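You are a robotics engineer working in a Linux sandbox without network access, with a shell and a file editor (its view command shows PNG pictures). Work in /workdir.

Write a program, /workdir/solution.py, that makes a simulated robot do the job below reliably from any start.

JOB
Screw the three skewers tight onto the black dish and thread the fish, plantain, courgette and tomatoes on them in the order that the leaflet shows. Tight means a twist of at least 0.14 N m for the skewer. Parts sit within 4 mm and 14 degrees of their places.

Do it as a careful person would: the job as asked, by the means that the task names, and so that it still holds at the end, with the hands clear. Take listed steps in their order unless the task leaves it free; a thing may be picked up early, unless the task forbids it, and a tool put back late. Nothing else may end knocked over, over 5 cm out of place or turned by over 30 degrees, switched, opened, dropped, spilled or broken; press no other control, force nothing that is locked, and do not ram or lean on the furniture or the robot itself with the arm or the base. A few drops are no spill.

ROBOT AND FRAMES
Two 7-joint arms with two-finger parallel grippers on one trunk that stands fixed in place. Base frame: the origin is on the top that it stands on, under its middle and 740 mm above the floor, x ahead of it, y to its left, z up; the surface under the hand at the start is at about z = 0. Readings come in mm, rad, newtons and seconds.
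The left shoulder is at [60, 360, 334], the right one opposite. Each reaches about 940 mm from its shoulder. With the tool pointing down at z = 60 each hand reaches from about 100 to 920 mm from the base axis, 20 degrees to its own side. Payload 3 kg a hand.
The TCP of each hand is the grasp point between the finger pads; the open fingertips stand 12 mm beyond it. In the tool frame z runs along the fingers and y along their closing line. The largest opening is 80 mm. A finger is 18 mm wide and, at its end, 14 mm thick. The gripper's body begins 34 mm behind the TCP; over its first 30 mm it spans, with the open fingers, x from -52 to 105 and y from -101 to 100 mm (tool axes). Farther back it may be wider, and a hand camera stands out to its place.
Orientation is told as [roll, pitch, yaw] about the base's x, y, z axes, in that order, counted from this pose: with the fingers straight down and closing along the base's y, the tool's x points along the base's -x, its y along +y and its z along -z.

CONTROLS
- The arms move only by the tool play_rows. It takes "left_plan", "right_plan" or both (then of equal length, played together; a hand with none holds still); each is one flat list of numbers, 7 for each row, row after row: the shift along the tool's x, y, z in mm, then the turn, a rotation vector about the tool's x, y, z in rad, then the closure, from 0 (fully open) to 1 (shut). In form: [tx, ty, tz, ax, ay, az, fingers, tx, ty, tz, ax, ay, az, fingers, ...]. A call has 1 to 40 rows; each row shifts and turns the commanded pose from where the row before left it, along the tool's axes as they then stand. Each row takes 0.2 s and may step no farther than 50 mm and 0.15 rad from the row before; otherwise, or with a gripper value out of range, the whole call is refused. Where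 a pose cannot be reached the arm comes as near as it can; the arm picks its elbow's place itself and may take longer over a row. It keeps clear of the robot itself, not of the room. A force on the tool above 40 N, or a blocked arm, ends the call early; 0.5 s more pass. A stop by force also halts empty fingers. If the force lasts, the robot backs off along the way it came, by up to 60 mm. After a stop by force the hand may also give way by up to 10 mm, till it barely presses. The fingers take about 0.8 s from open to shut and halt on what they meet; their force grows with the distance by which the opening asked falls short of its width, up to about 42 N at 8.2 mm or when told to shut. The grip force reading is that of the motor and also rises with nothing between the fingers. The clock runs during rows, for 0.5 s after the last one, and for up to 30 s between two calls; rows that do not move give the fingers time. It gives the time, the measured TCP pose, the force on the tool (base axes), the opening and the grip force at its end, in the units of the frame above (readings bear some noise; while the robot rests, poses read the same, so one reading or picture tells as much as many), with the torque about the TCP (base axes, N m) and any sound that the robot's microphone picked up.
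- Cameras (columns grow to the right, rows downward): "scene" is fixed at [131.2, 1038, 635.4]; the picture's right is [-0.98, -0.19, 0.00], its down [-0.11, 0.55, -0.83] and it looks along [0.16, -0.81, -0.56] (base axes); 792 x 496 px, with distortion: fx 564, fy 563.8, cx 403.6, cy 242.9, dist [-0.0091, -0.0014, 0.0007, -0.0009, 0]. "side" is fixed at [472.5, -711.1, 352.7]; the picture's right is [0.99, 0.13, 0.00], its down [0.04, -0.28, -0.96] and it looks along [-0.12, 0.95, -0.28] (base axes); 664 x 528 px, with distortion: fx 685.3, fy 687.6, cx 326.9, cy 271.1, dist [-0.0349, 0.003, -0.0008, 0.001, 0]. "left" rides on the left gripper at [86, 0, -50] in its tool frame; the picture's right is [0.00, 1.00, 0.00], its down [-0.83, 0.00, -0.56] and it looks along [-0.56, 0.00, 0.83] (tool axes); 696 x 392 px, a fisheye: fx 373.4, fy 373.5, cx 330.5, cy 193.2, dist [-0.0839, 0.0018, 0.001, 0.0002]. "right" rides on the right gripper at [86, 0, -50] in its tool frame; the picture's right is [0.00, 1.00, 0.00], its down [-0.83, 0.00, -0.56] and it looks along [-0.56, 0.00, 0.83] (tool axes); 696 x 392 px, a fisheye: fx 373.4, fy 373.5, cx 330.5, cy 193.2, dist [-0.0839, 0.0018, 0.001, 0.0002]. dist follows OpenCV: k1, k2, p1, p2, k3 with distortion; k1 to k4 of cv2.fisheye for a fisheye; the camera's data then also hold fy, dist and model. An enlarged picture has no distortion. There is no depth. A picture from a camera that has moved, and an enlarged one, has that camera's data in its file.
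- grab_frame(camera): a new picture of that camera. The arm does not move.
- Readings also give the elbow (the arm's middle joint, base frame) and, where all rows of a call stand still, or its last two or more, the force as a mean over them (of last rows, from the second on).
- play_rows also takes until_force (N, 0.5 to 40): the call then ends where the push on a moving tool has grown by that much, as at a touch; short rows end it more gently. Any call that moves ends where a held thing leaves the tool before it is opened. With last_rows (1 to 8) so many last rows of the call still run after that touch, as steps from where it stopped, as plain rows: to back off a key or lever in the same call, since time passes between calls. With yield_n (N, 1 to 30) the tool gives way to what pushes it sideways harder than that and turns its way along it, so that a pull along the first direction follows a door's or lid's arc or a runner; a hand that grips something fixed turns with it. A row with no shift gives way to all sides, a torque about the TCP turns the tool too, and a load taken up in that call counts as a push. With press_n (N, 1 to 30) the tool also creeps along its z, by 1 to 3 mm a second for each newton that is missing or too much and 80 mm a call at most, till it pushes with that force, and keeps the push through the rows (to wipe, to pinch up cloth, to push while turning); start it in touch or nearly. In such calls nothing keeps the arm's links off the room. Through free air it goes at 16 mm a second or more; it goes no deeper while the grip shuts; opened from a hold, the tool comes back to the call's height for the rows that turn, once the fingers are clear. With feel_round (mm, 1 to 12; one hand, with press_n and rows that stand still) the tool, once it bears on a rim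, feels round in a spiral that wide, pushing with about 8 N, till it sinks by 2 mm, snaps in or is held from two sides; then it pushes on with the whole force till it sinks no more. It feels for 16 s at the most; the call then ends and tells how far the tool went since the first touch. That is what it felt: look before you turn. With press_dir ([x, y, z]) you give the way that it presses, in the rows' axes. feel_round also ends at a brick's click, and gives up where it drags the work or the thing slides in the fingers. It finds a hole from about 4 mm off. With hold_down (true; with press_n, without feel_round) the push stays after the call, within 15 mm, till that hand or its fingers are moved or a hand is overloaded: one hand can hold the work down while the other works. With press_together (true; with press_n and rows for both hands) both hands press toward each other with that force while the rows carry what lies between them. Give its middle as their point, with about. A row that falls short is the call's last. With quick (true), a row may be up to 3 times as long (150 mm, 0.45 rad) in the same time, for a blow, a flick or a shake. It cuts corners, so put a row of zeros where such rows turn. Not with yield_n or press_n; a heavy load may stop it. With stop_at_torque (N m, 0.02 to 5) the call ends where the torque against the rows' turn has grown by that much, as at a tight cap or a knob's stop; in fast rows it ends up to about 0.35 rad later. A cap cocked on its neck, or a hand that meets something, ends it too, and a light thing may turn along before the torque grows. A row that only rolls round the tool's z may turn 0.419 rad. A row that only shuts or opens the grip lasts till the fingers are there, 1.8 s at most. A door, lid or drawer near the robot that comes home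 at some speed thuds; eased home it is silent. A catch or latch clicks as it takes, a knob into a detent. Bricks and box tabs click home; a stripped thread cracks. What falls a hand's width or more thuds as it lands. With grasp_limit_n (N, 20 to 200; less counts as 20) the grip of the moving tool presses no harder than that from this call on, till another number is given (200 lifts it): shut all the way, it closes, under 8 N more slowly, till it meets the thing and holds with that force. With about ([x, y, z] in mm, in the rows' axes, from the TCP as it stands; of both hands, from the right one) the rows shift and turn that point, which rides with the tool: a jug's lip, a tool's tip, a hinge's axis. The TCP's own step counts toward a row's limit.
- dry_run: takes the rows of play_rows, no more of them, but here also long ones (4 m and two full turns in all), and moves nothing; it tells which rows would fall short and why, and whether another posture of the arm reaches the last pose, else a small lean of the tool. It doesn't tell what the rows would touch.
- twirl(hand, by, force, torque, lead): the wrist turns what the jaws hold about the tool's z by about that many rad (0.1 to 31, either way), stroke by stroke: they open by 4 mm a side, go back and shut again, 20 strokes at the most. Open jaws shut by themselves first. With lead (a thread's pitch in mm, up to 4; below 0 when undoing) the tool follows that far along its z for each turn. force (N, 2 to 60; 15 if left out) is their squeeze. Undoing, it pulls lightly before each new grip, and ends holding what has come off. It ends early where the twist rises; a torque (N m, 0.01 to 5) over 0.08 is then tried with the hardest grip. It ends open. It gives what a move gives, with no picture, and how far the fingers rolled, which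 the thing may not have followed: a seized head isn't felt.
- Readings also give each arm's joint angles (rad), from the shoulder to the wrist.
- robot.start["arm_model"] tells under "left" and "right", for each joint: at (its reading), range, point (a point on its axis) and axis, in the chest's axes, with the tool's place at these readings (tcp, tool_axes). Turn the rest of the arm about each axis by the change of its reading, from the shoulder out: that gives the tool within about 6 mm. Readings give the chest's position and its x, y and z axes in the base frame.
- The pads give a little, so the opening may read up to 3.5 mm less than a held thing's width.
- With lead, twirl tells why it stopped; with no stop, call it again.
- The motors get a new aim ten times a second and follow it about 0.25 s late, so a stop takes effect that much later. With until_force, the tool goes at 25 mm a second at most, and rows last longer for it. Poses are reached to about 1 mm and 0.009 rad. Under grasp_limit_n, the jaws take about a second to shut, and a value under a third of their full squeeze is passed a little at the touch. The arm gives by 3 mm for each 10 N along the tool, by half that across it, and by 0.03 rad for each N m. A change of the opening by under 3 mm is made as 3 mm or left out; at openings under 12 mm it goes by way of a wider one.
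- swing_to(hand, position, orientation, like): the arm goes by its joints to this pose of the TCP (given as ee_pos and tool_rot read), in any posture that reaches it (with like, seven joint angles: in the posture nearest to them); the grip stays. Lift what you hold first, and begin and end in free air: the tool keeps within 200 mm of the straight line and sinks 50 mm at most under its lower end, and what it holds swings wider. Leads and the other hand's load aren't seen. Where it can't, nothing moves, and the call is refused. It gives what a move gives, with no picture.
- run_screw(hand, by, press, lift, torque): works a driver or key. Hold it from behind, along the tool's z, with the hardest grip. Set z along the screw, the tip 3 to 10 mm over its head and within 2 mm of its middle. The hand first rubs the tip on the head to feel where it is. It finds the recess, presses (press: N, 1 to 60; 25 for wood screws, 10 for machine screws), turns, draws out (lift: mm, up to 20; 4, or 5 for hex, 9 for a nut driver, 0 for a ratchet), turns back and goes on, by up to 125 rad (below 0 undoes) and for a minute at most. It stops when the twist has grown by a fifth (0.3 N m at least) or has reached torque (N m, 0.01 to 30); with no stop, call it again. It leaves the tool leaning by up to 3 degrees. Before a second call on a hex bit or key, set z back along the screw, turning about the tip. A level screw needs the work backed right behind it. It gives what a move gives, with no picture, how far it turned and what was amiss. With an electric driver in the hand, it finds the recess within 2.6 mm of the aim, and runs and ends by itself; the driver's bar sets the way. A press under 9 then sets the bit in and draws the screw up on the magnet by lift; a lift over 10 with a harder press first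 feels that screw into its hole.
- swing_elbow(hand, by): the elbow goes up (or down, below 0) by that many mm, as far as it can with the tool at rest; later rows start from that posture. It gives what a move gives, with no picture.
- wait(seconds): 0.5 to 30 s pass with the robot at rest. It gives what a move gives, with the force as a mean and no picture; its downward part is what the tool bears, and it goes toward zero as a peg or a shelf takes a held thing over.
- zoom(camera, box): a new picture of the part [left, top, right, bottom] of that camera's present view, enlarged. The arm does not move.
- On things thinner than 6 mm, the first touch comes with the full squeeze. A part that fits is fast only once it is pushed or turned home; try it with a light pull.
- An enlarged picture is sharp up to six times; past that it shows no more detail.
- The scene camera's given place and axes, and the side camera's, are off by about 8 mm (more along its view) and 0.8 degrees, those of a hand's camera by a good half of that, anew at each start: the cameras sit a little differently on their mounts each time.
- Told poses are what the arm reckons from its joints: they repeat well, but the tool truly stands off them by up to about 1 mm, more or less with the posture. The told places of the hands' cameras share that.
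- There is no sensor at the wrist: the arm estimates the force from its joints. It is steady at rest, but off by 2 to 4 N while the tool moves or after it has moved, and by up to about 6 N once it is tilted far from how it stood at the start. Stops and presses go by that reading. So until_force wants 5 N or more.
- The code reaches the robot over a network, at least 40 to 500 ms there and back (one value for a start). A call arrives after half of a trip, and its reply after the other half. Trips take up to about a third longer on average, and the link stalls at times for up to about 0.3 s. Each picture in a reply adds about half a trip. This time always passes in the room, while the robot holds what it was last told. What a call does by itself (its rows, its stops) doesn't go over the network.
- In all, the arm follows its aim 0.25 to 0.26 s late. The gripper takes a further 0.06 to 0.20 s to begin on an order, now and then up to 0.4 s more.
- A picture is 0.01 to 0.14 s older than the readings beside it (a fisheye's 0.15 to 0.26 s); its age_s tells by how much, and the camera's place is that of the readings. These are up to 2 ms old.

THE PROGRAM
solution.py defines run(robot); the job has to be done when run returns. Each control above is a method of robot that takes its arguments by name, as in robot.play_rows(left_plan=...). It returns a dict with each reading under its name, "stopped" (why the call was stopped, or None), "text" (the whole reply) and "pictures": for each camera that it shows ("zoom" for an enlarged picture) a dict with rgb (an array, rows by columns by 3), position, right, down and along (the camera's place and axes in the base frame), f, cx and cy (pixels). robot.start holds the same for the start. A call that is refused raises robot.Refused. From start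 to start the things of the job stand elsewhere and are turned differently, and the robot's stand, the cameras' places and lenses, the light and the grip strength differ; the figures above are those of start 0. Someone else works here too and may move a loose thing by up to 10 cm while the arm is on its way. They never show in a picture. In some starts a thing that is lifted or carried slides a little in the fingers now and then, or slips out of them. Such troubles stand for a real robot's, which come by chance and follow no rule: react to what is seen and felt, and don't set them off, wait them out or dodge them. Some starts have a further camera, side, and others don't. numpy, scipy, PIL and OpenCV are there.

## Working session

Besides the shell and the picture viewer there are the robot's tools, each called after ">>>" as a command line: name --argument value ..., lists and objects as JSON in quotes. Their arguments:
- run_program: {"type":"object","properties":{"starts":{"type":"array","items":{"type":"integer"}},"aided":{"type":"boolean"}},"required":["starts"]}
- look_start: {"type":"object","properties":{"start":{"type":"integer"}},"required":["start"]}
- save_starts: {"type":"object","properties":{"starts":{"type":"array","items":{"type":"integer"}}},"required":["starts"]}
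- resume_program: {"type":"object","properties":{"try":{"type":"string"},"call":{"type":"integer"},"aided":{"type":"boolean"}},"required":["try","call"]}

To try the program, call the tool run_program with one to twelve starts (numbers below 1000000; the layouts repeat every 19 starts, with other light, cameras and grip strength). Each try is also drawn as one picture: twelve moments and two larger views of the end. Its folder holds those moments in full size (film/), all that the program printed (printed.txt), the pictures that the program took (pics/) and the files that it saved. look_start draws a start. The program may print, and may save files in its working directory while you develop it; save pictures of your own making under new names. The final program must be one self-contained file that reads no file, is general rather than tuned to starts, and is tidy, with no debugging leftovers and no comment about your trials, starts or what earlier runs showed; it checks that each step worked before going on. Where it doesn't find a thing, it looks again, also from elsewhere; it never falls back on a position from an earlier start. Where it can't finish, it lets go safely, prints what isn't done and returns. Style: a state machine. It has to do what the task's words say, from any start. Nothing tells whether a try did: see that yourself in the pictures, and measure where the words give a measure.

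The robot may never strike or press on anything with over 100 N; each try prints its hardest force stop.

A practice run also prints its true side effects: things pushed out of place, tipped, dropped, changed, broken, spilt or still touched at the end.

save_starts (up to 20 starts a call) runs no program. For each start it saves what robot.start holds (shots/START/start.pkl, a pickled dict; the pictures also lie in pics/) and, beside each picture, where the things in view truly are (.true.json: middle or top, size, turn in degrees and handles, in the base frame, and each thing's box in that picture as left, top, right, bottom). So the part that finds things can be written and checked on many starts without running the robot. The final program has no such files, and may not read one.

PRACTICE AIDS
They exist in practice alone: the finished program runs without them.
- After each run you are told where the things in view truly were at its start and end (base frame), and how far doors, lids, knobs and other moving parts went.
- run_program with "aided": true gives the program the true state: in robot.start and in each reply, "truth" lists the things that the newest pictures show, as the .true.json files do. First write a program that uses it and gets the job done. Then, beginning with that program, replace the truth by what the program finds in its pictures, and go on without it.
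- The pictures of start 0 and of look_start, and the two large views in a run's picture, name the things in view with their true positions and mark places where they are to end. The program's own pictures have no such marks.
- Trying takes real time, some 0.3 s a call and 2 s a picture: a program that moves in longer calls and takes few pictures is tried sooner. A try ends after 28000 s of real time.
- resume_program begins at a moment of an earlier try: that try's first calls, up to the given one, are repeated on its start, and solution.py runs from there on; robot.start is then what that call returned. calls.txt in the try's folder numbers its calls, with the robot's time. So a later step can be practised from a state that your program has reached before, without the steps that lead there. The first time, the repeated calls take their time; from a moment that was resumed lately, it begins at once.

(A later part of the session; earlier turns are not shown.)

```bash
cd /workdir; cat src/e_arm.py src/f_scene.py
```

```text
from d_things import *

CAMERA = np.array([86.0, 0.0, -50.0])
CAMERA_SIGHT = unit([-0.56, 0.0, 0.83])
HAND_BOXES = [
    [(-21, -102, -46), (21, 102, -34)],  # palm
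    [(-32, -103, -155), (32, 103, -44)],  # body, and the knob above it
    [(-53, -45, -95), (-28, 45, -48)],  # box behind the body
    [(69, -14, -73), (106, 14, -34)],  # camera
    [(25, -6, -98), (75, 6, -60)],  # camera stalk
    [(-52, -52, -275), (52, 52, -105)],  # wrist
]
CORNERS = np.array(list(itertools.product((0, 1), repeat=3)))
PARKING_PLACES = ((190, 830, 400.0), (150, 740, 430.0), (260, 740, 430.0))


class Trouble(Exception):
    """A step did not go as it should."""


def finger_boxes(opening):
    """The low and high corners of the fingers' parts, in the tool's frame."""
    inner = opening / 2
    one = np.array([[(-9.5, inner, -12), (9.5, inner + 14.5, 12)], [(-11, inner, -34), (11, inner + 27, -8)]])
    return np.r_[one, np.sort(one * [1, -1, 1], axis=1)]


def hand_boxes(opening):
    return np.r_[finger_boxes(opening), HAND_BOXES]


def corners(boxes):
    return boxes[:, :1] + CORNERS * (boxes[:, 1:] - boxes[:, :1])


class Arm:
    """One arm with its gripper and camera."""

    def __init__(self, robot, side):
        self.robot, self.side = robot, side
        self.outward = 1 if side == "left" else -1
        self.joints = Kinematics(robot.start["arm_model"][side], np.array(robot.start["chest position"]))
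        aside = hand_axes(self.outward * 1.3, 0.2)
        self.parking = [(np.multiply(p, [1, self.outward, 1]), aside) for p in PARKING_PLACES]
        self.bounds = None
        self.reading = robot.start
        self.aim = self.pose()
        self.closure = 0.0
        self.settled = False
        self.parked = False
        self.mount = np.zeros(6)
        self.swell = 0.0
        self.table = None

    def read(self, name):
        return np.array(self.reading[f"{self.side}_{name}"], float)

    def pose(self):
        return self.read("ee_pos"), Rotation.from_euler("xyz", self.read("tool_rot")).as_matrix() @ TOOL_DOWN

    def call(self, control, **arguments):
        """Runs a control of the robot, and tells why it was stopped, if it was."""
        self.reading = getattr(self.robot, control)(**arguments)
        self.settled = control == "wait"
        if "leant on" in self.reading["text"]:
            print(f"Warning: the {self.side} arm has touched something.")
        if self.reading["stopped"] or control == "twirl" or "press_n" in arguments:
            self.aim = self.pose()
        return self.reading["stopped"]

    def plan(self, rows):
        return {f"{self.side}_plan": [float(x) for row in rows for x in (*row, self.closure)]}

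    def rows_to(self, p, R, step):
        start, axes = self.aim
        turning = rotvec(axes.T @ R)
        count = min(40, int(max(np.linalg.norm(p - start), np.linalg.norm(turning) * 250) / step) + 1)
        stages = [axes @ from_rotvec(turning * i / count) for i in range(count)]
        return [np.r_[(p - start) @ stage, turning] / count for stage in stages]

    def can_pass(self, places):
        """Whether the robot reckons that the hand, turned as it is, gets to these places in turn."""
        p, R = self.aim
        rows = [np.r_[step @ R, 0, 0, 0] for step in np.diff([p, *places], axis=0)]
        return "every row is in reach" in self.robot.dry_run(**self.plan(rows))["text"]

    def feel(self, p, R, step=3, **options):
        """Goes straight toward a pose, and tells why it stopped short, if it did."""
        plan = self.plan(self.rows_to(p, R, step))
        self.aim = np.array(p, float), R
        return self.call("play_rows", **plan, **options)

    def move(self, p, R, step=35):
        stopped = self.feel(p, R, step)
        if stopped or np.linalg.norm(self.pose()[0] - p) > 6:
            self.aim = self.pose()
            raise Trouble(stopped or "the arm fell short of its aim")

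    def nudge(self, shift):
        """Shifts the hand from where it truly stands."""
        self.aim = self.pose()[0], self.aim[1]
        self.move(self.aim[0] + shift, self.aim[1], 10)

    def rise(self, height, step=35):
        p, R = self.aim
        if p[2] < height - 1:
            self.move(np.r_[p[:2], height], R, step)

    def swing(self, p, R, posture):
        """Goes by the joints to a pose; False where the robot knows no way there."""
        orientation = Rotation.from_matrix(R @ TOOL_DOWN).as_euler("xyz")
        try:
            stopped = self.call(
                "swing_to", hand=self.side, position=p.tolist(), orientation=orientation.tolist(), like=posture.tolist()
            )
        except self.robot.Refused:
            return False
        self.parked = False
        if stopped:
            raise Trouble(stopped)
        self.aim = p, R
        return True

    def open(self, opening):
        if abs(self.closure - (1 - opening / 80)) > 0.01:
            self.closure = 1 - opening / 80
            self.call("play_rows", **self.plan(np.zeros((1, 6))))

    def shut(self, force):
        """Grips, and gives the opening that is left."""
        self.closure = 1.0
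        self.call("play_rows", **self.plan(np.zeros((3, 6))), grasp_limit_n=force)
        return float(self.read("opening"))

    def ease_shut(self, widest, narrowest):
        """Closes a little farther each time, till the fingers just press; a large step would squeeze with 20 N."""
        opening = widest
        for _ in range(32):
            self.closure = 1 - opening / 80
            rows = [0, 0, 0, 0, 0, 0, self.closure - 0.06, 0, 0, 0, 0, 0, 0, self.closure]
            self.call("play_rows", **{f"{self.side}_plan": rows}, grasp_limit_n=200)
            force = self.read("gripper_force")
            if 1.2 < force < 9 or opening < narrowest:
                return
            opening += 0.5 if force > 9 else -0.35
        self.open(widest + 5)

    def grip(self, held):
        """Shuts the fingers on a thing, no harder than its kind bears."""
        if held.kind in SOFT:
            self.ease_shut(held.breadth() + 1.4, min(held.breadth(), np.ptp(held.kind.body[:, 1])) - 1.5)
        else:
            self.shut(200 if held.kind is SKEWER else 20)

    def twirl(self, angle):
        """Spins what the fingers hold; gives how far they rolled, and why they stopped, if they did."""
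        stopped = self.call("twirl", hand=self.side, by=angle, force=30, torque=0.2, lead=1.0)
        self.closure = 1 - float(self.read("opening")) / 80
        return float(re.search(r"fingers rolled: (-?[\d.]+)", self.reading["text"])[1]), stopped

    def picture(self):
        if not self.settled:
            self.call("wait", seconds=0.5)
        picture = self.robot.grab_frame(camera=self.side)["pictures"][self.side]
        if self.table is None:
            self.table = table_colour(picture["rgb"])
        return self.view(picture)

    def enlarged(self, wide, point, radius):
        """A close view round a point that the present wide view shows."""
        height, width = wide.rgb.shape[:2]
        middle = np.clip(wide.pixels(point)[0], 12, [width - 12, height - 12])
        half = max(radius * wide.scale(point), 20)
        extent = np.minimum(half, np.minimum(middle, [width, height] - middle))
        box = [int(x) for x in (*(middle - extent), *(middle + extent))]
        close = self.view(self.robot.zoom(camera=self.side, box=box)["pictures"]["zoom"])
        close.wide = wide
        return close

    def view(self, picture):
        p, R = self.pose()
        view = View(picture, R, self.mount, self.table)
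        padded = finger_boxes(self.read("opening")) + [[-3], [3]]
        view.open = ~np.any([view.cover(p + box @ R.T) for box in corners(padded)], axis=0)
        return view
from e_arm import *

WALL = 750.0
BOARD_TOP = 12.0
PEG_TOP = 23.0
STUD_SPACING = 73.5
DISH_FLOOR = 6.0
NUT_TOP = 36.5
ROD_LENGTH = 126.5
TIP = NUT_TOP + ROD_LENGTH
GRIP_HEIGHT = ROD_LENGTH - 24
CELL = 4
FLOOR = np.moveaxis(np.mgrid[20:740:CELL, -860:860:CELL], 0, -1).astype(float)


def rounded_box(length, width, radius, z):
    ways = np.linspace(0, 2 * np.pi, 28, endpoint=False) + np.pi / 28
    ways = np.column_stack([np.cos(ways), np.sin(ways)])
    flat = np.sign(ways) * (np.array([length, width]) / 2 - radius) + radius * ways / np.cos(np.pi / 28)
    return np.c_[flat, np.full(28, z)]


def along(outline, spacing):
    """Points all along a closed outline."""
    sides = zip(outline, np.roll(outline, -1, axis=0))
    return np.vstack([np.linspace(a, b, int(np.linalg.norm(b - a) / spacing) + 1, endpoint=False) for a, b in sides])


def balls(points, radius):
    points = np.reshape(points, (-1, 3))
    return np.c_[points, np.full(len(points), radius)]


def column(x, y, top, radius):
    return balls([(x, y, z) for z in np.arange(0, top, radius / 2)], radius)


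ROBOT_COLUMNS = np.r_[
    column(60, 360, 420, 66),
    column(60, -360, 420, 66),
    balls([(60, side * 360, z) for side in (1, -1) for z in (0, 260, 334)], 76),
    column(0, 0, 100, 52),  # the stand between the arms, its plate and its pole
    balls([(x, y, 103) for x in (30, 57) for y in (-16, 16)], 24),
    column(-25, 0, 800, 45),
]


class Thing:
    """A piece of food or a skewer. Its axes are None till it has been seen from near."""

    def __init__(self, kind, centre, axes=None):
        self.kind, self.centre, self.axes = kind, np.array(centre, float), axes
        self.failures = 0
        self.missed = []  # the closing lines of the grasps that failed

    def breadth(self):
        """A held thing's width between the fingers."""
        return 5 if self.kind is SKEWER else np.ptp(self.kind.body @ self.axes[1])

    def opening(self):
        return self.breadth() + 15

    def depth(self):
        """How far its lowest part lies under its centre."""
        nut = np.r_[ring(12.5, 0), ring(12.5, -NUT_HEIGHT)]
        return -((nut if self.kind is SKEWER else self.kind.body) @ self.axes[2]).min()

    def lies(self):
        return self.axes[2, 2] < 0.7

    def balls(self):
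        axes = np.eye(3) if self.axes is None else self.axes
        if self.kind is SKEWER:
            rod = np.outer(np.linspace(0, ROD_LENGTH - 2.5, 32), axes[:, 2])
            nut = np.r_[ring(8, -4), ring(8, 4 - NUT_HEIGHT)][::4] @ axes.T
            return np.r_[balls(self.centre + rod, 2.5), balls(self.centre + nut, 5)]
        if self.axes is None:
            return balls(self.centre, self.kind.reach + 3)
        return np.r_[balls(self.centre + self.kind.body @ axes.T, 1), balls(self.centre, self.kind.height / 2)]


class Slab:
    """A flat thing of a known shape on the table: its middle and the way of its long side."""

    def __init__(self, x, y, yaw):
        self.numbers = np.array([x, y, yaw])
        self.axes = turn("z", yaw)

    def place(self, points):
        return np.array(points, float) @ self.axes.T + [*self.numbers[:2], 0]

    def covers(self, point):
        return (abs((point - self.place(0 * UP)) @ self.axes)[:2] < np.divide(self.size, 2)).all()

    def outline(self, view, within):
        """The rim of the patch of its colour, as far as that lies near where its rim should."""
        grown, shrunk = (along(rounded_box(*np.add(self.size, 2 * d), 30, 12), 20) for d in (within, -within))
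        band = view.cover(self.place(grown)) & ~view.cover(self.place(shrunk))
        labels, areas, _ = patches(view.masks[self.colour], 3)
        patch = np.isin(labels, 1 + np.flatnonzero(areas > 1000 * view.scale(self.place(0 * UP)) ** 2))
        return Outline(view, ndimage.binary_fill_holes(patch), band & view.open, 240)

    def outlines(self, views, within):
        """Its rim in each of the views that show enough of it."""
        return [outline for outline in (self.outline(view, within) for view in views) if len(outline.pixels) > 100]

    def misfit(self, outline, swell):
        """The swell is how many pixels the patch looks larger all round than it is."""
        errors = np.min([outline.misfit(self.place(body)) for body in self.bodies], axis=0)
        return errors - swell / outline.view.scale(self.place(0 * UP))

    def refitted(self, views, swell, within):
        """The thing as the views show it, and how well they agree on it."""
        outlines = self.outlines(views, within)
        if not outlines:
            return self, 0.0

        def misfit(numbers):
            return np.concatenate([type(self)(*numbers).misfit(outline, swell) for outline in outlines])

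        numbers = fit(misfit, self.numbers, [8, 8, 0.08])
        return type(self)(*numbers), agreement(misfit(numbers))


class Dish(Slab):
    """The black dish, whose own x points to its tab."""

    colour, size = "black", (235, 120)
    bodies = (
        np.r_[rounded_box(235, 120, 30, 17), rounded_box(229, 117, 27, 0)],
        np.r_[rounded_box(40, 49, 2, 16), rounded_box(40, 49, 2, 12)] + [121.5, 0, 0],
    )

    def stud(self, index, z):
        return self.place([(index - 1) * STUD_SPACING, 0, z])

    def balls(self):
        rim = np.r_[along(rounded_box(230, 115, 28, 15), 4), along(self.bodies[1][:28], 4) - [0, 0, 2]]
        bottom = [(x, y, DISH_FLOOR - 4) for x in range(-104, 105, 8) for y in range(-48, 49, 8)]
        return np.r_[balls(self.place(rim), 2.5), balls(self.place(bottom), 4)]


class WoodenBoard(Slab):
    colour, size = "orange", (238, 208)
    bodies = (np.r_[rounded_box(*size, 1, BOARD_TOP), rounded_box(*size, 1, 0)],)

    def balls(self):
        top = [(x, y, BOARD_TOP - 2) for x in range(-114, 115, 6) for y in range(-99, 100, 6)]
        return balls(self.place(np.r_[along(rounded_box(235, 205, 1, BOARD_TOP - 2), 3), top]), 1.5)


class BlueBoard(WoodenBoard):
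    colour = "blue"


class Post:
    """One of the dish's studs with what stands on it."""

    def __init__(self, index, recipe):
        self.index, self.recipe = index, recipe
        self.has_skewer = self.screwed = self.tight = False
        self.threaded = self.failures = 0
        self.askew = 0.0  # how far the piece that was threaded last has turned in its fall
        self.crooked = []

    def level(self, count):
        """The height of the top of so many pieces."""
        return NUT_TOP + sum(kind.height for kind in self.recipe[:count])

    def heights(self, kind):
        """The heights at which it has something of this kind's colour."""
        if kind is SKEWER:
            return [25, NUT_TOP] if self.has_skewer else [25]
        tops = [self.level(n + 1) for n in range(self.threaded) if self.recipe[n] is kind]
        return [top - down for top in tops for down in (0, kind.height)]

    def balls(self, dish):
        parts = [balls(dish.stud(self.index, 0) + ring(9, 13)[::4], 5), balls(dish.stud(self.index, 25), 4)]
        if self.has_skewer:
            parts.append(Thing(SKEWER, dish.stud(self.index, NUT_TOP + 4 * (not self.screwed))).balls())
        for n, kind in enumerate(self.recipe[: self.threaded]):
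            parts.append(Thing(kind, dish.stud(self.index, self.level(n) + kind.height / 2), dish.axes).balls())
        return np.vstack(parts)


def votes(views, names, z):
    """For each cell of the table, how many views show one of these materials at this height over it."""
    cells = np.c_[FLOOR.reshape(-1, 2), np.full(FLOOR.size // 2, z)]
    total = sum(view.sample(np.any([view.masks[n] for n in names], axis=0) & view.open, cells) * 1 for view in views)
    return total.reshape(FLOOR.shape[:2])


def largest(cells, thinnest):
    labels, areas, _ = patches(cells, thinnest / CELL)
    return labels == 1 + areas.argmax() if len(areas) else labels > 0


def rectangle(cells):
    """The middle of the smallest rectangle round some cells, and the way of its long side."""
    middle, (length, width), degrees = cv2.minAreaRect(np.float32(FLOOR[cells]))
    return *middle, np.radians(degrees + 90 * (width > length))


class Scene:
    """What is known of the table and the things on it."""

    def __init__(self, recipes):
        self.posts = [Post(index, recipe) for index, recipe in enumerate(recipes)]
        self.dish = None
        self.boards, self.pegs, self.loose, self.unconfirmed = [], [], [], []
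        self.furniture = ROBOT_COLUMNS
        self.table = self.bare = np.zeros(FLOOR.shape[:2], bool)

    def map_table(self, views):
        """Finds the bare table, the boards and the leaflet."""
        self.bare = patches(votes(views, ["table"], 0) > 0, 5)[0] > 0
        self.table = self.hull(largest(self.bare, 20), box=True)
        boards = [self.showing(views, board.colour, BOARD_TOP) for board in (WoodenBoard, BlueBoard)]
        if not all(cells.any() for cells in boards):
            raise Trouble("a board is not to be seen")
        self.boards = [
            board(*rectangle(cells)).refitted(views, 0, 14)[0] for board, cells in zip((WoodenBoard, BlueBoard), boards)
        ]
        covered = self.table & ~np.any([self.bare, self.showing(views, "black", 15), *map(self.hull, boards)], axis=0)
        covered = ndimage.binary_opening(covered & (FLOOR[..., 0] > 400), np.ones((15, 15)))
        covered = self.hull(largest(covered, 20))
        ramp = np.minimum(np.cumsum(covered, axis=0) * CELL * 2 - CELL, 280)
        leaflet = balls(np.c_[FLOOR[covered], ramp[covered]], 1.5)
        self.furniture = np.vstack([ROBOT_COLUMNS, leaflet, *(board.balls() for board in self.boards)])
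        self.table = ndimage.binary_erosion(self.table & ~covered, iterations=4, border_value=1)

    def showing(self, views, name, z):
        """The largest stretch of the table where most views show this material at this height."""
        others = [other for other in ("table", "black", "grey", "blue") if other != name]
        cells = ndimage.binary_fill_holes(votes(views, [name], z) > votes(views, others, z))
        return largest(cells & self.table, 50)

    @staticmethod
    def hull(cells, box=False):
        """The cells within the convex hull of some cells, or within the smallest rectangle round them."""
        points = np.int32(np.argwhere(cells)[:, ::-1])
        filled = np.zeros(cells.shape, np.uint8)
        if len(points):
            outline = cv2.boxPoints(cv2.minAreaRect(points)).round() if box else cv2.convexHull(points)
            cv2.fillConvexPoly(filled, np.int32(outline), 1)
        return filled > 0

    @staticmethod
    def within(cells, point):
        i, j = np.round((point[:2] - FLOOR[0, 0]) / CELL).astype(int)
        return 0 <= i < cells.shape[0] and 0 <= j < cells.shape[1] and cells[i, j]

    def find_dish(self, views, swell=0.0):
        """The dish as the views show it anywhere on the table, or None."""
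        cells = self.showing(views, "black", 15)
        if cells.sum() * CELL**2 < 15000:
            return None
        *middle, yaw = rectangle(cells)
        guesses = [Dish(*(middle - 9 * turn("z", a)[:2, 0]), a) for a in (yaw, yaw + np.pi)]
        if self.dish:
            guesses = [max(guesses, key=lambda guess: guess.axes[:, 0] @ self.dish.axes[:, 0])]
        return max((guess.refitted(views, swell, 28) for guess in guesses), key=lambda found: found[1])[0]

    def sightings(self, view, kind):
        """Where a wide view shows patches of the colour and size of a loose thing of this kind."""
        taken = [self.dish.stud(post.index, z) for post in self.posts for z in post.heights(kind)]
        if kind is PLANTAIN:
            view = self.without_wood(view)
        labels, _, middles = patches(seeds(view, kind), 3)
        places = []
        for label, (box, middle) in enumerate(zip(ndimage.find_objects(labels), middles), 1):
            roughly = view.at_height(middle, 25)[0]
            for pixel in lumps(np.pad(labels[box] == label, 1), view.scale(roughly), kind):
                place = view.at_height(pixel + [box[1].start - 1, box[0].start - 1], self.ground(roughly) + 18)[0]
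                sight = unit(place - view.eye)
                on_post = any(np.linalg.norm(np.cross(point - view.eye, sight)) < kind.reach for point in taken)
                on_robot = (np.linalg.norm(ROBOT_COLUMNS[:, :3] - place, axis=1) < ROBOT_COLUMNS[:, 3]).any()
                whole = view.sample(view.open, place + ring(16, 0)).all()
                if whole and self.within(self.table, place) and not (on_post or on_robot):
                    places.append(place)
        return places

    def find_things(self, views):
        """Lists the loose things anew: of each kind as many as are still wanted, the most often seen."""
        earlier, self.loose, ranked = self.loose, [], []
        for kind in (SKEWER, *KINDS):
            seen = [(place, view) for view in views for place in self.sightings(view, kind)]
            seen.sort(key=lambda pair: unit(pair[0] - pair[1].eye)[2])
            witnesses = {}
            for place, view in seen:
                same = (thing for thing in witnesses if np.linalg.norm(thing.centre - place) < 25)
                witnesses.setdefault(next(same, Thing(kind, place)), set()).add(view)
            doubts = np.reshape([thing.centre for thing in self.unconfirmed if thing.kind is kind], (-1, 3))
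            for thing, its_views in witnesses.items():
                doubted = (np.linalg.norm(doubts - thing.centre, axis=1) < 25).sum()
                ranked.append((len(its_views) / 3**doubted, thing))
        for _, thing in sorted(ranked, key=lambda pair: -pair[0]):
            lacking = sum(other.kind is thing.kind for other in self.loose) < self.wanted(thing.kind)
            if lacking and all(np.linalg.norm(other.centre - thing.centre) > 20 for other in self.loose):
                self.loose.append(thing)
        for thing, old in itertools.product(self.loose, earlier):
            if thing.kind is old.kind and np.linalg.norm((thing.centre - old.centre)[:2]) < 15:
                thing.failures = old.failures

    def wanted(self, kind):
        if kind is SKEWER:
            return sum(not post.has_skewer for post in self.posts)
        return sum(post.recipe[post.threaded :].count(kind) for post in self.posts)

    def follow(self, view, in_hand=None):
        """Notes where a wide view shows that things have been moved; gives where it shows each."""
        shown = {}
        for kind in (SKEWER, *KINDS):
            things = [thing for thing in self.loose if thing.kind is kind and thing is not in_hand]
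            places = self.sightings(view, kind) if things else []
            pairs = sorted(
                (np.linalg.norm(np.cross(thing.centre - place, unit(place - view.eye))), i, j)
                for (i, thing), (j, place) in itertools.product(enumerate(things), enumerate(places))
            )
            taken = []
            for moved, i, j in pairs:
                thing = things[i]
                if thing in shown or j in taken or moved > 140:
                    continue
                if moved > 17:
                    if not view.sample(view.open, thing.centre)[0]:
                        continue
                    thing.centre, thing.axes = places[j], None
                shown[thing] = places[j]
                taken.append(j)
        return shown

    def put_on(self, post, thing):
        self.loose.remove(thing)
        post.threaded += thing.kind is not SKEWER
        post.has_skewer = True

    def neighbours(self, body):
        """The loose things that may be in a hand's way to a body of balls, the nearest first."""
        gaps = {thing: distance.cdist(body[:, :3], thing.balls()[:, :3]).min() for thing in self.loose}
        return sorted((thing for thing in gaps if 0 < gaps[thing] < 110), key=gaps.get)

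    def ground(self, point):
        """The height of what a thing stands on at a point."""
        return DISH_FLOOR if self.dish.covers(point) else BOARD_TOP * any(board.covers(point) for board in self.boards)

    def resting_pose(self, glimpses):
        """A loose thing's pose, and how well it fits; one that stands nearly level on the ground is put so."""
        kind = glimpses[0].kind
        centre, axes, quality = fit_skewer(glimpses) if kind is SKEWER else fit_piece(glimpses)
        up = axes[:, np.abs(axes[2]).argmax() if kind is FISH else 2]
        if abs(up[2]) < np.cos(np.radians(14)):
            return centre, axes, quality
        level = from_rotvec(np.cross(up, UP) * np.sign(up[2])) @ axes
        height = self.ground(centre) + Thing(kind, centre, level).depth()
        if abs(centre[2] - height) < 5:
            centre[2] = height
        return adjusted(glimpses, centre, level, 3 * np.eye(3)[:2], [0.1 * UP] * (kind.corners > 0))[:2] + (quality,)

    def without_wood(self, view):
        """The view with the wooden board, a shade less green and too large, taken out of the plantain's masks."""
        top = self.boards[0].balls()[:, :3]
        board = ndimage.binary_dilation(view.cover(top), iterations=8)
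        shades = view.ungreen[board & view.masks["orange"]]
        if not len(shades):
            return view
        labels, areas, _ = patches(board & (view.ungreen > np.percentile(shades, 70) - 0.018), 3)
        large = 1 + np.flatnonzero(areas > 1500 * view.scale(top.mean(axis=0)) ** 2)
        wood = np.isin(labels, np.r_[large, labels[[1, -2]].ravel(), labels[:, [1, -2]].ravel()]) & (labels > 0)
        view = copy.copy(view)
        view.masks = {**view.masks, **{name: view.masks[name] & ~wood for name in ("plantain", "orange")}}
        return view

    def glimpse(self, view, thing, near, within):
        """A glimpse of a thing near a point, kept apart from the pieces beside it."""
        beside = [other for other in self.loose if other is not thing and other.kind is not SKEWER]
        view = view.without([other.balls() for other in beside if 20 < np.linalg.norm(other.centre - near) < 55])
        if self.dish.covers(near):
            view.masks = {**view.masks, "fish": view.masks["flesh"]}  # the dish has the hue of a fish's skin
        return Glimpse(self.without_wood(view) if thing.kind is PLANTAIN else view, thing.kind, near, within)

    def obstacles(self, *without):
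        """Everything that a hand must keep off, as balls."""
        parts = [self.furniture, *self.pegs] + [thing.balls() for thing in self.loose if thing not in without]
        if self.dish:
            parts += [self.dish.balls()] + [post.balls(self.dish) for post in self.posts if post not in without]
        return np.vstack(parts)
```

```bash
cd /workdir; cat src/g_plan.py
```

```text
from f_scene import *

CRUISE = 235.0
CRUISE_GAP = 15.0
STROKE = 3 * np.pi / TEETH  # a tooth and a half: a nut that follows the fingers looks most unlike before
LEANS = np.radians([0, 15, 30, 45, 55, -15, -30, -45, -60, -75, 65, 75, 87])
LYING_LEANS = np.radians([45, 60, 75, 87, 110, 130, -50, -70, -87, -110, -130])
YAWS = np.arange(24) * np.pi / 12
SWING_GAP = 20.0
HAND_BALLS = np.r_[
    balls([(0, y, 4) for y in (-40, 40)], 16),
    balls([(0, y, -43) for y in (-9, 9)], 41),
    balls([(0, y, -57) for y in np.linspace(-75, 75, 5)], 26),
    balls((68, 0, -71), 27),
    balls([(0, 0, z) for z in np.linspace(-130, -210, 4)], 44),
]


def robot_bounds(parked):
    """The room round the trunk and a parked arm that the robot keeps the other arm out of, as balls."""
    _, _, points, axes = parked.joints.forward(parked.joints.posture(*parked.parking[0]))
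    shoulder = points[0]
    return np.r_[
        balls([(60, side * 360, 101) for side in (1, -1)], 114),
        column(-28, 0, 150, 52),
        balls([(-25, 0, z) for z in range(180, 800, 30)], 18),
        balls(np.linspace(shoulder - 154 * UP, shoulder, 5), 68),
        balls(np.linspace(shoulder, points[2], 10), 80),
        balls(np.linspace(shoulder - 79 * axes[1], shoulder + 79 * axes[1], 5), 80),
    ]


def apart(some, others):
    """The least distance between two sets of balls."""
    return (distance.cdist(some[:, :3], others[:, :3]) - some[:, 3:] - others[:, 3]).min()


def hand_balls(p, R):
    return np.c_[HAND_BALLS[:, :3] @ R.T + p, HAND_BALLS[:, 3]]


def body_gap(arm, posture):
    """How far the hand, the wrist and the forearm keep from those bounds, and the hand from its own shoulder."""
    p, R, points, _ = arm.joints.forward(posture)
    hand = hand_balls(p, R)
    links = np.r_[balls(np.linspace(points[6], points[5], 3), 45), balls(np.linspace(points[5], points[3], 8), 76)]
    shoulder = balls(np.linspace(points[0] - 154 * UP, points[0] - 14 * UP, 5), 83)
    return min(apart(np.r_[hand, links], arm.bounds), apart(hand, shoulder))


def clearance(obstacles, p, R, boxes):
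    """How far the boxes of a hand at this pose keep from the obstacles, up to 25 mm."""
    local = (obstacles[:, :3] - p) @ R
    slack = obstacles[:, 3:] + 25
    near = ((local > boxes[:, 0].min(axis=0) - slack) & (local < boxes[:, 1].max(axis=0) + slack)).all(axis=1)
    outside = np.maximum(np.maximum(boxes[:, 0] - local[near, None], local[near, None] - boxes[:, 1]), 0)
    return (np.linalg.norm(outside, axis=2) - obstacles[near, 3:]).min(initial=25)


def gap(obstacles, p, R, boxes):
    """The clearance with the table and the wall counted in; the table's height is known best."""
    placed = corners(boxes).reshape(-1, 3) @ R.T + p
    return min(clearance(obstacles, p, R, boxes), 2 * placed[:, 2].min(), WALL + 25 - placed[:, 0].max())


def arm_gap(arm, obstacles, posture):
    """How far the forearm and the wrist keep from the wall and the obstacles."""
    _, _, points, axes = arm.joints.forward(posture)
    elbow, wrist = points[3], points[5]
    housing = wrist - 78 * arm.outward * axes[5]  # the forearm holds the wrist from one side
    links = np.r_[balls(np.linspace(elbow, wrist, 4)[1:], 75), balls(np.linspace(elbow, housing, 6)[2:], 62)]
    others = obstacles[len(ROBOT_COLUMNS) :]
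    return min(apart(links, others) if len(others) else 200, WALL + 25 - (links[:, 0] + links[:, 3]).max())


def around(obstacles, point, radius):
    """The robot's columns and the other obstacles near a point of the table."""
    near = np.linalg.norm(obstacles[:, :2] - point[:2], axis=1) < radius
    near[: len(ROBOT_COLUMNS)] = True
    return obstacles[near]


def cruise(held):
    """The height at which a hand, with what it holds, passes over the skewers."""
    return CRUISE + 95 * (held is not None and held.kind is SKEWER)


class Descent:
    """A hand's way down: from the top straight down to where it is ready, and on to its end."""

    def __init__(self, arm, p, R, opening, back=45 * UP, held=None, drawback=0.0, stroke=0.0, margin=2.5):
        self.arm, self.p, self.R, self.opening = arm, p, R, opening
        self.held, self.drawback, self.margin = held, drawback, margin
        self.turned = turn("z", -stroke) @ R
        self.ready = p + back
        self.top = np.r_[self.ready[:2], cruise(held)]

    def possible(self, obstacles):
        """Whether the whole way is within reach and free."""
        joints, boxes = self.arm.joints, hand_boxes(self.opening)
        posture = joints.posture(self.top, self.R)
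        if posture is None or body_gap(self.arm, posture) < SWING_GAP + 3:
            return False
        for p, R in [(p, self.R) for p in (*np.linspace(self.top, self.ready, 3), self.p)] + [(self.p, self.turned)]:
            posture = joints.solve(p, R, posture)
            if posture is None or arm_gap(self.arm, obstacles, posture) < 5 or body_gap(self.arm, posture) < -6:
                return False
        way = np.r_[np.linspace(self.p, self.ready, 6), np.linspace(self.ready, self.top, 12)[1:]]
        gaps = [gap(obstacles, p, self.R, boxes) for p in way]
        return min(*gaps, gap(obstacles, self.p, self.turned, boxes)) >= self.margin and gaps[-1] > CRUISE_GAP

    def cost(self, obstacles):
        """Low for an upright hand with room round it, a relaxed wrist and a middling reach."""
        boxes = hand_boxes(self.opening)
        from_robot = apart(hand_balls(self.p, self.R), self.arm.bounds)
        room = gap(obstacles, self.p, self.R, boxes) if from_robot > -6 else 0
        if room < self.margin:
            return np.inf
        lowest = self.p[2] + (corners(boxes) @ self.R[2]).min()
        beside = clearance(obstacles[obstacles[:, 2] + obstacles[:, 3] > lowest], self.p, self.R, boxes)
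        out = self.p - 210 * self.R[:, 2] - self.arm.joints.shoulder
        twist = np.arccos(np.clip(-unit(out[:2]) @ unit(self.R[:2, 0] + 1e-6), -1, 1))
        lean = np.arccos(np.clip(-self.R[2, 2], -1, 1))
        cramped = 0.2 * max(0, 12 - beside) + 0.1 * max(0, 5 - room, 15 - from_robot) + max(0, 1 - from_robot)
        return cramped + 1.5 * lean + 0.1 * twist + abs(np.linalg.norm(out) - 450) / 400 + self.drawback


def usable(descents, obstacles):
    """Those of the descents that are possible, the best first."""
    descents = list(descents)
    if descents:
        obstacles = around(obstacles, descents[0].p, 400)
        nearby = around(obstacles, descents[0].p, 230)
        costs = [descent.cost(nearby) for descent in descents]
        yield from (descents[i] for i in np.argsort(costs) if costs[i] < np.inf and descents[i].possible(obstacles))


def free(arm, obstacles, posture, boxes):
    p, R = arm.joints.forward(posture)[:2]
    clear_of_robot = body_gap(arm, posture) >= min(SWING_GAP, body_gap(arm, arm.read("joint angles")) - 1)
    return clear_of_robot and gap(obstacles, p, R, boxes) > CRUISE_GAP - 3 and arm_gap(arm, obstacles, posture) > 0


def routes(arm, obstacles, goal, boxes):
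    """The postures on each free way to the goal: straight there, or drawn in so as not to sweep wide."""
    start = arm.read("joint angles")
    drawn_in = [np.r_[a, DRAWN_IN, b] for a, b in np.linspace(start, goal, 3)[:, [0, 6]]]
    for stops in ([goal], [drawn_in[1], goal], [drawn_in[0], goal], [drawn_in[2], goal], [*drawn_in[::2], goal]):
        way = np.vstack([np.linspace(a, b, 9)[1:] for a, b in zip([start, *stops], stops)])[::-1]
        if all(free(arm, obstacles, q, boxes) for q in way):
            yield stops


def viewpoint(target, R, shift=0.0):
    """The TCP's place from which the camera looks at the target, or by the shift beside it."""
    sight = R @ CAMERA_SIGHT
    p = target - R @ CAMERA + shift * R[:, 1]
    return p + sight * (CRUISE - p[2]) / sight[2]


def look_poses(arm, obstacles, target, earlier, wish=None):
    """Poses for a look at the target, from the best down; each differs from the earlier sights."""
    here, options = arm.aim, []
    for yaw, lean in itertools.product(YAWS[::2], np.radians([34, 17, 0, 50, 62])):
        R = hand_axes(yaw, lean)
        p, sight = viewpoint(target, R), R @ CAMERA_SIGHT
        novelty = min([np.arccos(min(1, sight @ other)) for other in earlier], default=1)
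        offsets = obstacles[:, :3] - target
        in_line = (offsets @ -sight > 40) & (np.linalg.norm(np.cross(offsets, sight), axis=1) < obstacles[:, 3] + 22)
        cost = np.linalg.norm(p - here[0]) / 400 + np.linalg.norm(rotvec(here[1].T @ R)) / 3
        cost += 2 * in_line.any() + 5 * max(0, 0.55 - novelty) + (0 if earlier else 8 * (1 + sight[2]))
        cost += 0 if wish is None else 4 * (sight @ wish)
        options.append((cost, p, R))
    for _, p, R in sorted(options, key=lambda option: option[0]):
        yield p, R


def taking(arm, thing, axes, p, R, **options):
    """The descent that takes a thing, and the thing as the tool's frame will have it."""
    held = Thing(thing.kind, (thing.centre - p) @ R, R.T @ axes)
    descent = Descent(arm, p, R, held.opening(), held=held, **options)
    descent.drawback += 2 * sum(abs(line @ R[:, 1]) > 0.98 for line in thing.missed)
    return descent


def grasps(arm, thing):
    """Ways to take a skewer by its rod, or a piece of food across its hole or else by its ends."""
    kind = thing.kind
    if kind is SKEWER and thing.lies():
        for spin, lean in itertools.product(YAWS, LYING_LEANS):
            R = thing.axes @ hand_axes(spin, lean)
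            for far, lift in itertools.product((16, 26, 36, 48, 60, 80), (3, 5.5, 8)) if R[2, 2] < -0.6 else []:
                p = thing.centre + far * thing.axes[:, 2] - lift * R[:, 2]
                yield taking(arm, thing, thing.axes, p, R, back=-45 * R[:, 2], drawback=lift / 5 + abs(far - 36) / 60)
        return
    if kind is SKEWER:
        p = thing.centre + GRIP_HEIGHT * thing.axes[:, 2]
        for spin, lean in itertools.product(YAWS, LEANS[:5]):
            yield taking(arm, thing, thing.axes, p, thing.axes @ hand_axes(spin, lean))
        return
    hands = [(hand_axes(spin, lean), kind is FISH and i % 6 > 0) for i, spin in enumerate(YAWS) for lean in LEANS]
    hands += [(turn("x", np.pi / 2) @ hand_axes(0, lean), True) for lean in YAWS]
    for axes, (hand, awkward) in itertools.product((thing.axes, thing.axes @ turn("y", np.pi)), hands):
        R = axes @ hand
        if axes[2, 2] > -0.5 and R[2, 2] < -0.55 and R[2, 0] > -0.3 and abs(R[2, 1]) < 0.62:
            up = unit(UP - R[2, 1] * R[:, 1])
            best, highest = (0, 8) if kind is TOMATO else (6, (kind.body @ axes.T @ up).max() + 3)
            for lift in np.arange(best / 2, highest, 2 if kind is TOMATO else 3):
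                drawback = lift / 30 + max(0, lift - best - 3) / 4 + awkward
                yield taking(arm, thing, axes, thing.centre + lift * up, R, back=-45 * R[:, 2], drawback=drawback)


def fingertip_grasps(arm, thing):
    """Ways to take a piece of food with the fingers' very ends, where there is no room for more."""
    kind = thing.kind
    axes = thing.axes if thing.axes[2, 2] > -0.5 else thing.axes @ turn("y", np.pi)
    level = axes if axes[2, 2] > 0.9 else turn("z", np.arctan2(*axes[1::-1, 2]))
    places = [(0, 0, 6), (-5, 0, 6), (0, 0, 9.5), (-5, 0, 9.5), (-9, 0, 9.5)][: {SKEWER: 0, TOMATO: 4}.get(kind)]
    for spin, lean, roll in itertools.product(YAWS, np.radians([0, 20, 40, 45, 48, 51, 55]), np.radians([0, 10, -10])):
        R = level @ hand_axes(spin, lean, roll)
        for place in places:
            drawback = np.linalg.norm(place) / 10 + 4 * abs(roll) + 2 * (kind is FISH) * abs(np.sin(2 * spin))
            yield taking(arm, thing, axes, thing.centre - R @ place, R, back=-45 * R[:, 2], drawback=drawback, margin=1)


def carrying(arm, held, centre, axes, **options):
    """The descent that brings what the hand holds to this pose."""
    R = axes @ held.axes.T
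    return Descent(arm, centre - R @ held.centre, R, held.opening(), held=held, **options)


def deliveries(arm, held, dish, post):
    """The descents that bring what the hand holds onto a stud or a skewer, turned as the leaflet shows."""
    kind = held.kind
    square = abs(held.axes[1, 2]) < 0.1 and (kind is not FISH or abs(held.axes[1]).max() > 0.99)
    secure = kind is not TOMATO or held.centre[2] < 7
    if not (square and secure and -0.3 < np.arctan2(held.axes[0, 2], -held.axes[2, 2]) < 1.05):
        return []
    spins = {FISH: [0], PLANTAIN: np.arange(5) * 0.4 * np.pi}.get(kind, YAWS)
    poses = [dish.axes @ turn("z", spin) for spin in spins]
    if kind is SKEWER:
        return [carrying(arm, held, dish.stud(post.index, NUT_TOP), axes, back=22 * UP) for axes in poses]
    depth = 29 - held.centre @ held.axes[:, 2]
    back = (depth + kind.height / 2 + 12) * UP
    return [carrying(arm, held, dish.stud(post.index, TIP - depth), axes, back=back) for axes in poses]


def free_spots(scene, obstacles):
    """Places on the bare table with room for a hand, the roomiest and most central first, off hemmed-in things."""
    taken = ~scene.bare
    for i, j in np.round((obstacles[:, :2] - FLOOR[0, 0]) / CELL).astype(int):
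        if 0 <= i < taken.shape[0] and 0 <= j < taken.shape[1]:
            taken[i, j] = True
    room = ndimage.distance_transform_edt(~taken) * CELL
    worth = np.minimum(room, 70) - np.linalg.norm((FLOOR - [380, 0]) * [1.5, 1], axis=2) / 12
    worth[room < 36] = -np.inf
    hemmed_in = [thing.centre for thing in scene.loose if thing.failures >= 3]
    for point in hemmed_in + [scene.dish.stud(post.index, 0) for post in scene.posts]:
        worth -= 50 * (np.linalg.norm(FLOOR - point[:2], axis=2) < 150)
    spots = []
    while len(spots) < 8 and np.isfinite(worth.max()):
        spots.append(FLOOR[np.unravel_index(worth.argmax(), worth.shape)])
        worth[np.linalg.norm(FLOOR - spots[-1], axis=2) < 90] = -np.inf
    return spots


def upright(held):
    """The poses in which a held thing stands, or will fall upright, each with its drawback."""
    tilts = {SKEWER: [0], TOMATO: [0, 0.2, -0.2]}.get(held.kind, [0, 0.25, -0.25, 0.5, -0.5])
    return [(held.axes.T @ turn("y", t) @ held.axes, 3 * abs(t)) for t in tilts if abs(held.axes[1, 2]) < 0.2]


def set_downs(arm, held, spot, poses):
    """The descents that put the held thing on a spot, in one of these poses but turned any way round."""
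    for yaw, (pose, drawback), spare in itertools.product(YAWS[::2], poses, (0.5, 3.5)):
        axes = turn("z", yaw) @ pose
        centre = np.r_[spot, Thing(held.kind, 0 * UP, axes).depth() + spare]
        yield carrying(arm, held, centre, axes, drawback=drawback + spare)


def rod_grasps(arm, dish, post):
    """Ways to take a skewer on its stud with the hand upright, so that the wrist can spin it."""
    return [Descent(arm, dish.stud(post.index, NUT_TOP + GRIP_HEIGHT + 3), hand_axes(yaw), 40) for yaw in YAWS]


def nut_grasps(arm, dish, post):
    """Ways to grip a nut and turn it, with the hand leaning so that the rod passes beside the camera."""
    for yaw, roll in itertools.product(dish.numbers[2] + YAWS, np.radians([7, -7])):
        R = hand_axes(yaw, np.radians(40), roll)
        yield Descent(arm, dish.stud(post.index, NUT_TOP + 0.5), R, 40, 25 * UP, stroke=STROKE)


def top_piece_grasps(arm, dish, post):
    """Ways to grip the piece that was threaded last and turn it straight, at once or a part of the way."""
    kind, centre = post.recipe[post.threaded], dish.stud(post.index, post.level(post.threaded + 1) - 6)
    hands = np.radians([(40, 8), (40, -8), (50, 0), (60, 0), (75, 0)])
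    strokes = {np.clip(post.askew, -most, most) for most in (0.8, 0.25)}
    for spin, (lean, roll), stroke, short in itertools.product(np.arange(48) * np.pi / 24, hands, strokes, (0, 7)):
        R = hand_axes(dish.numbers[2] + spin, lean, roll)
        held = Thing(kind, short * UP, R.T @ turn("z", post.askew) @ dish.axes)
        on_corners = (kind is FISH) * abs(np.sin(2 * (spin - post.askew)))
        drawback = 3 * abs(post.askew - stroke) + 3 * abs(roll) + 2 * on_corners + short / 10
        back = 25 * UP if roll else -45 * R[:, 2]
        yield Descent(arm, centre - short * R[:, 2], R, held.breadth() + 9, back, held, drawback, stroke, margin=1)
```

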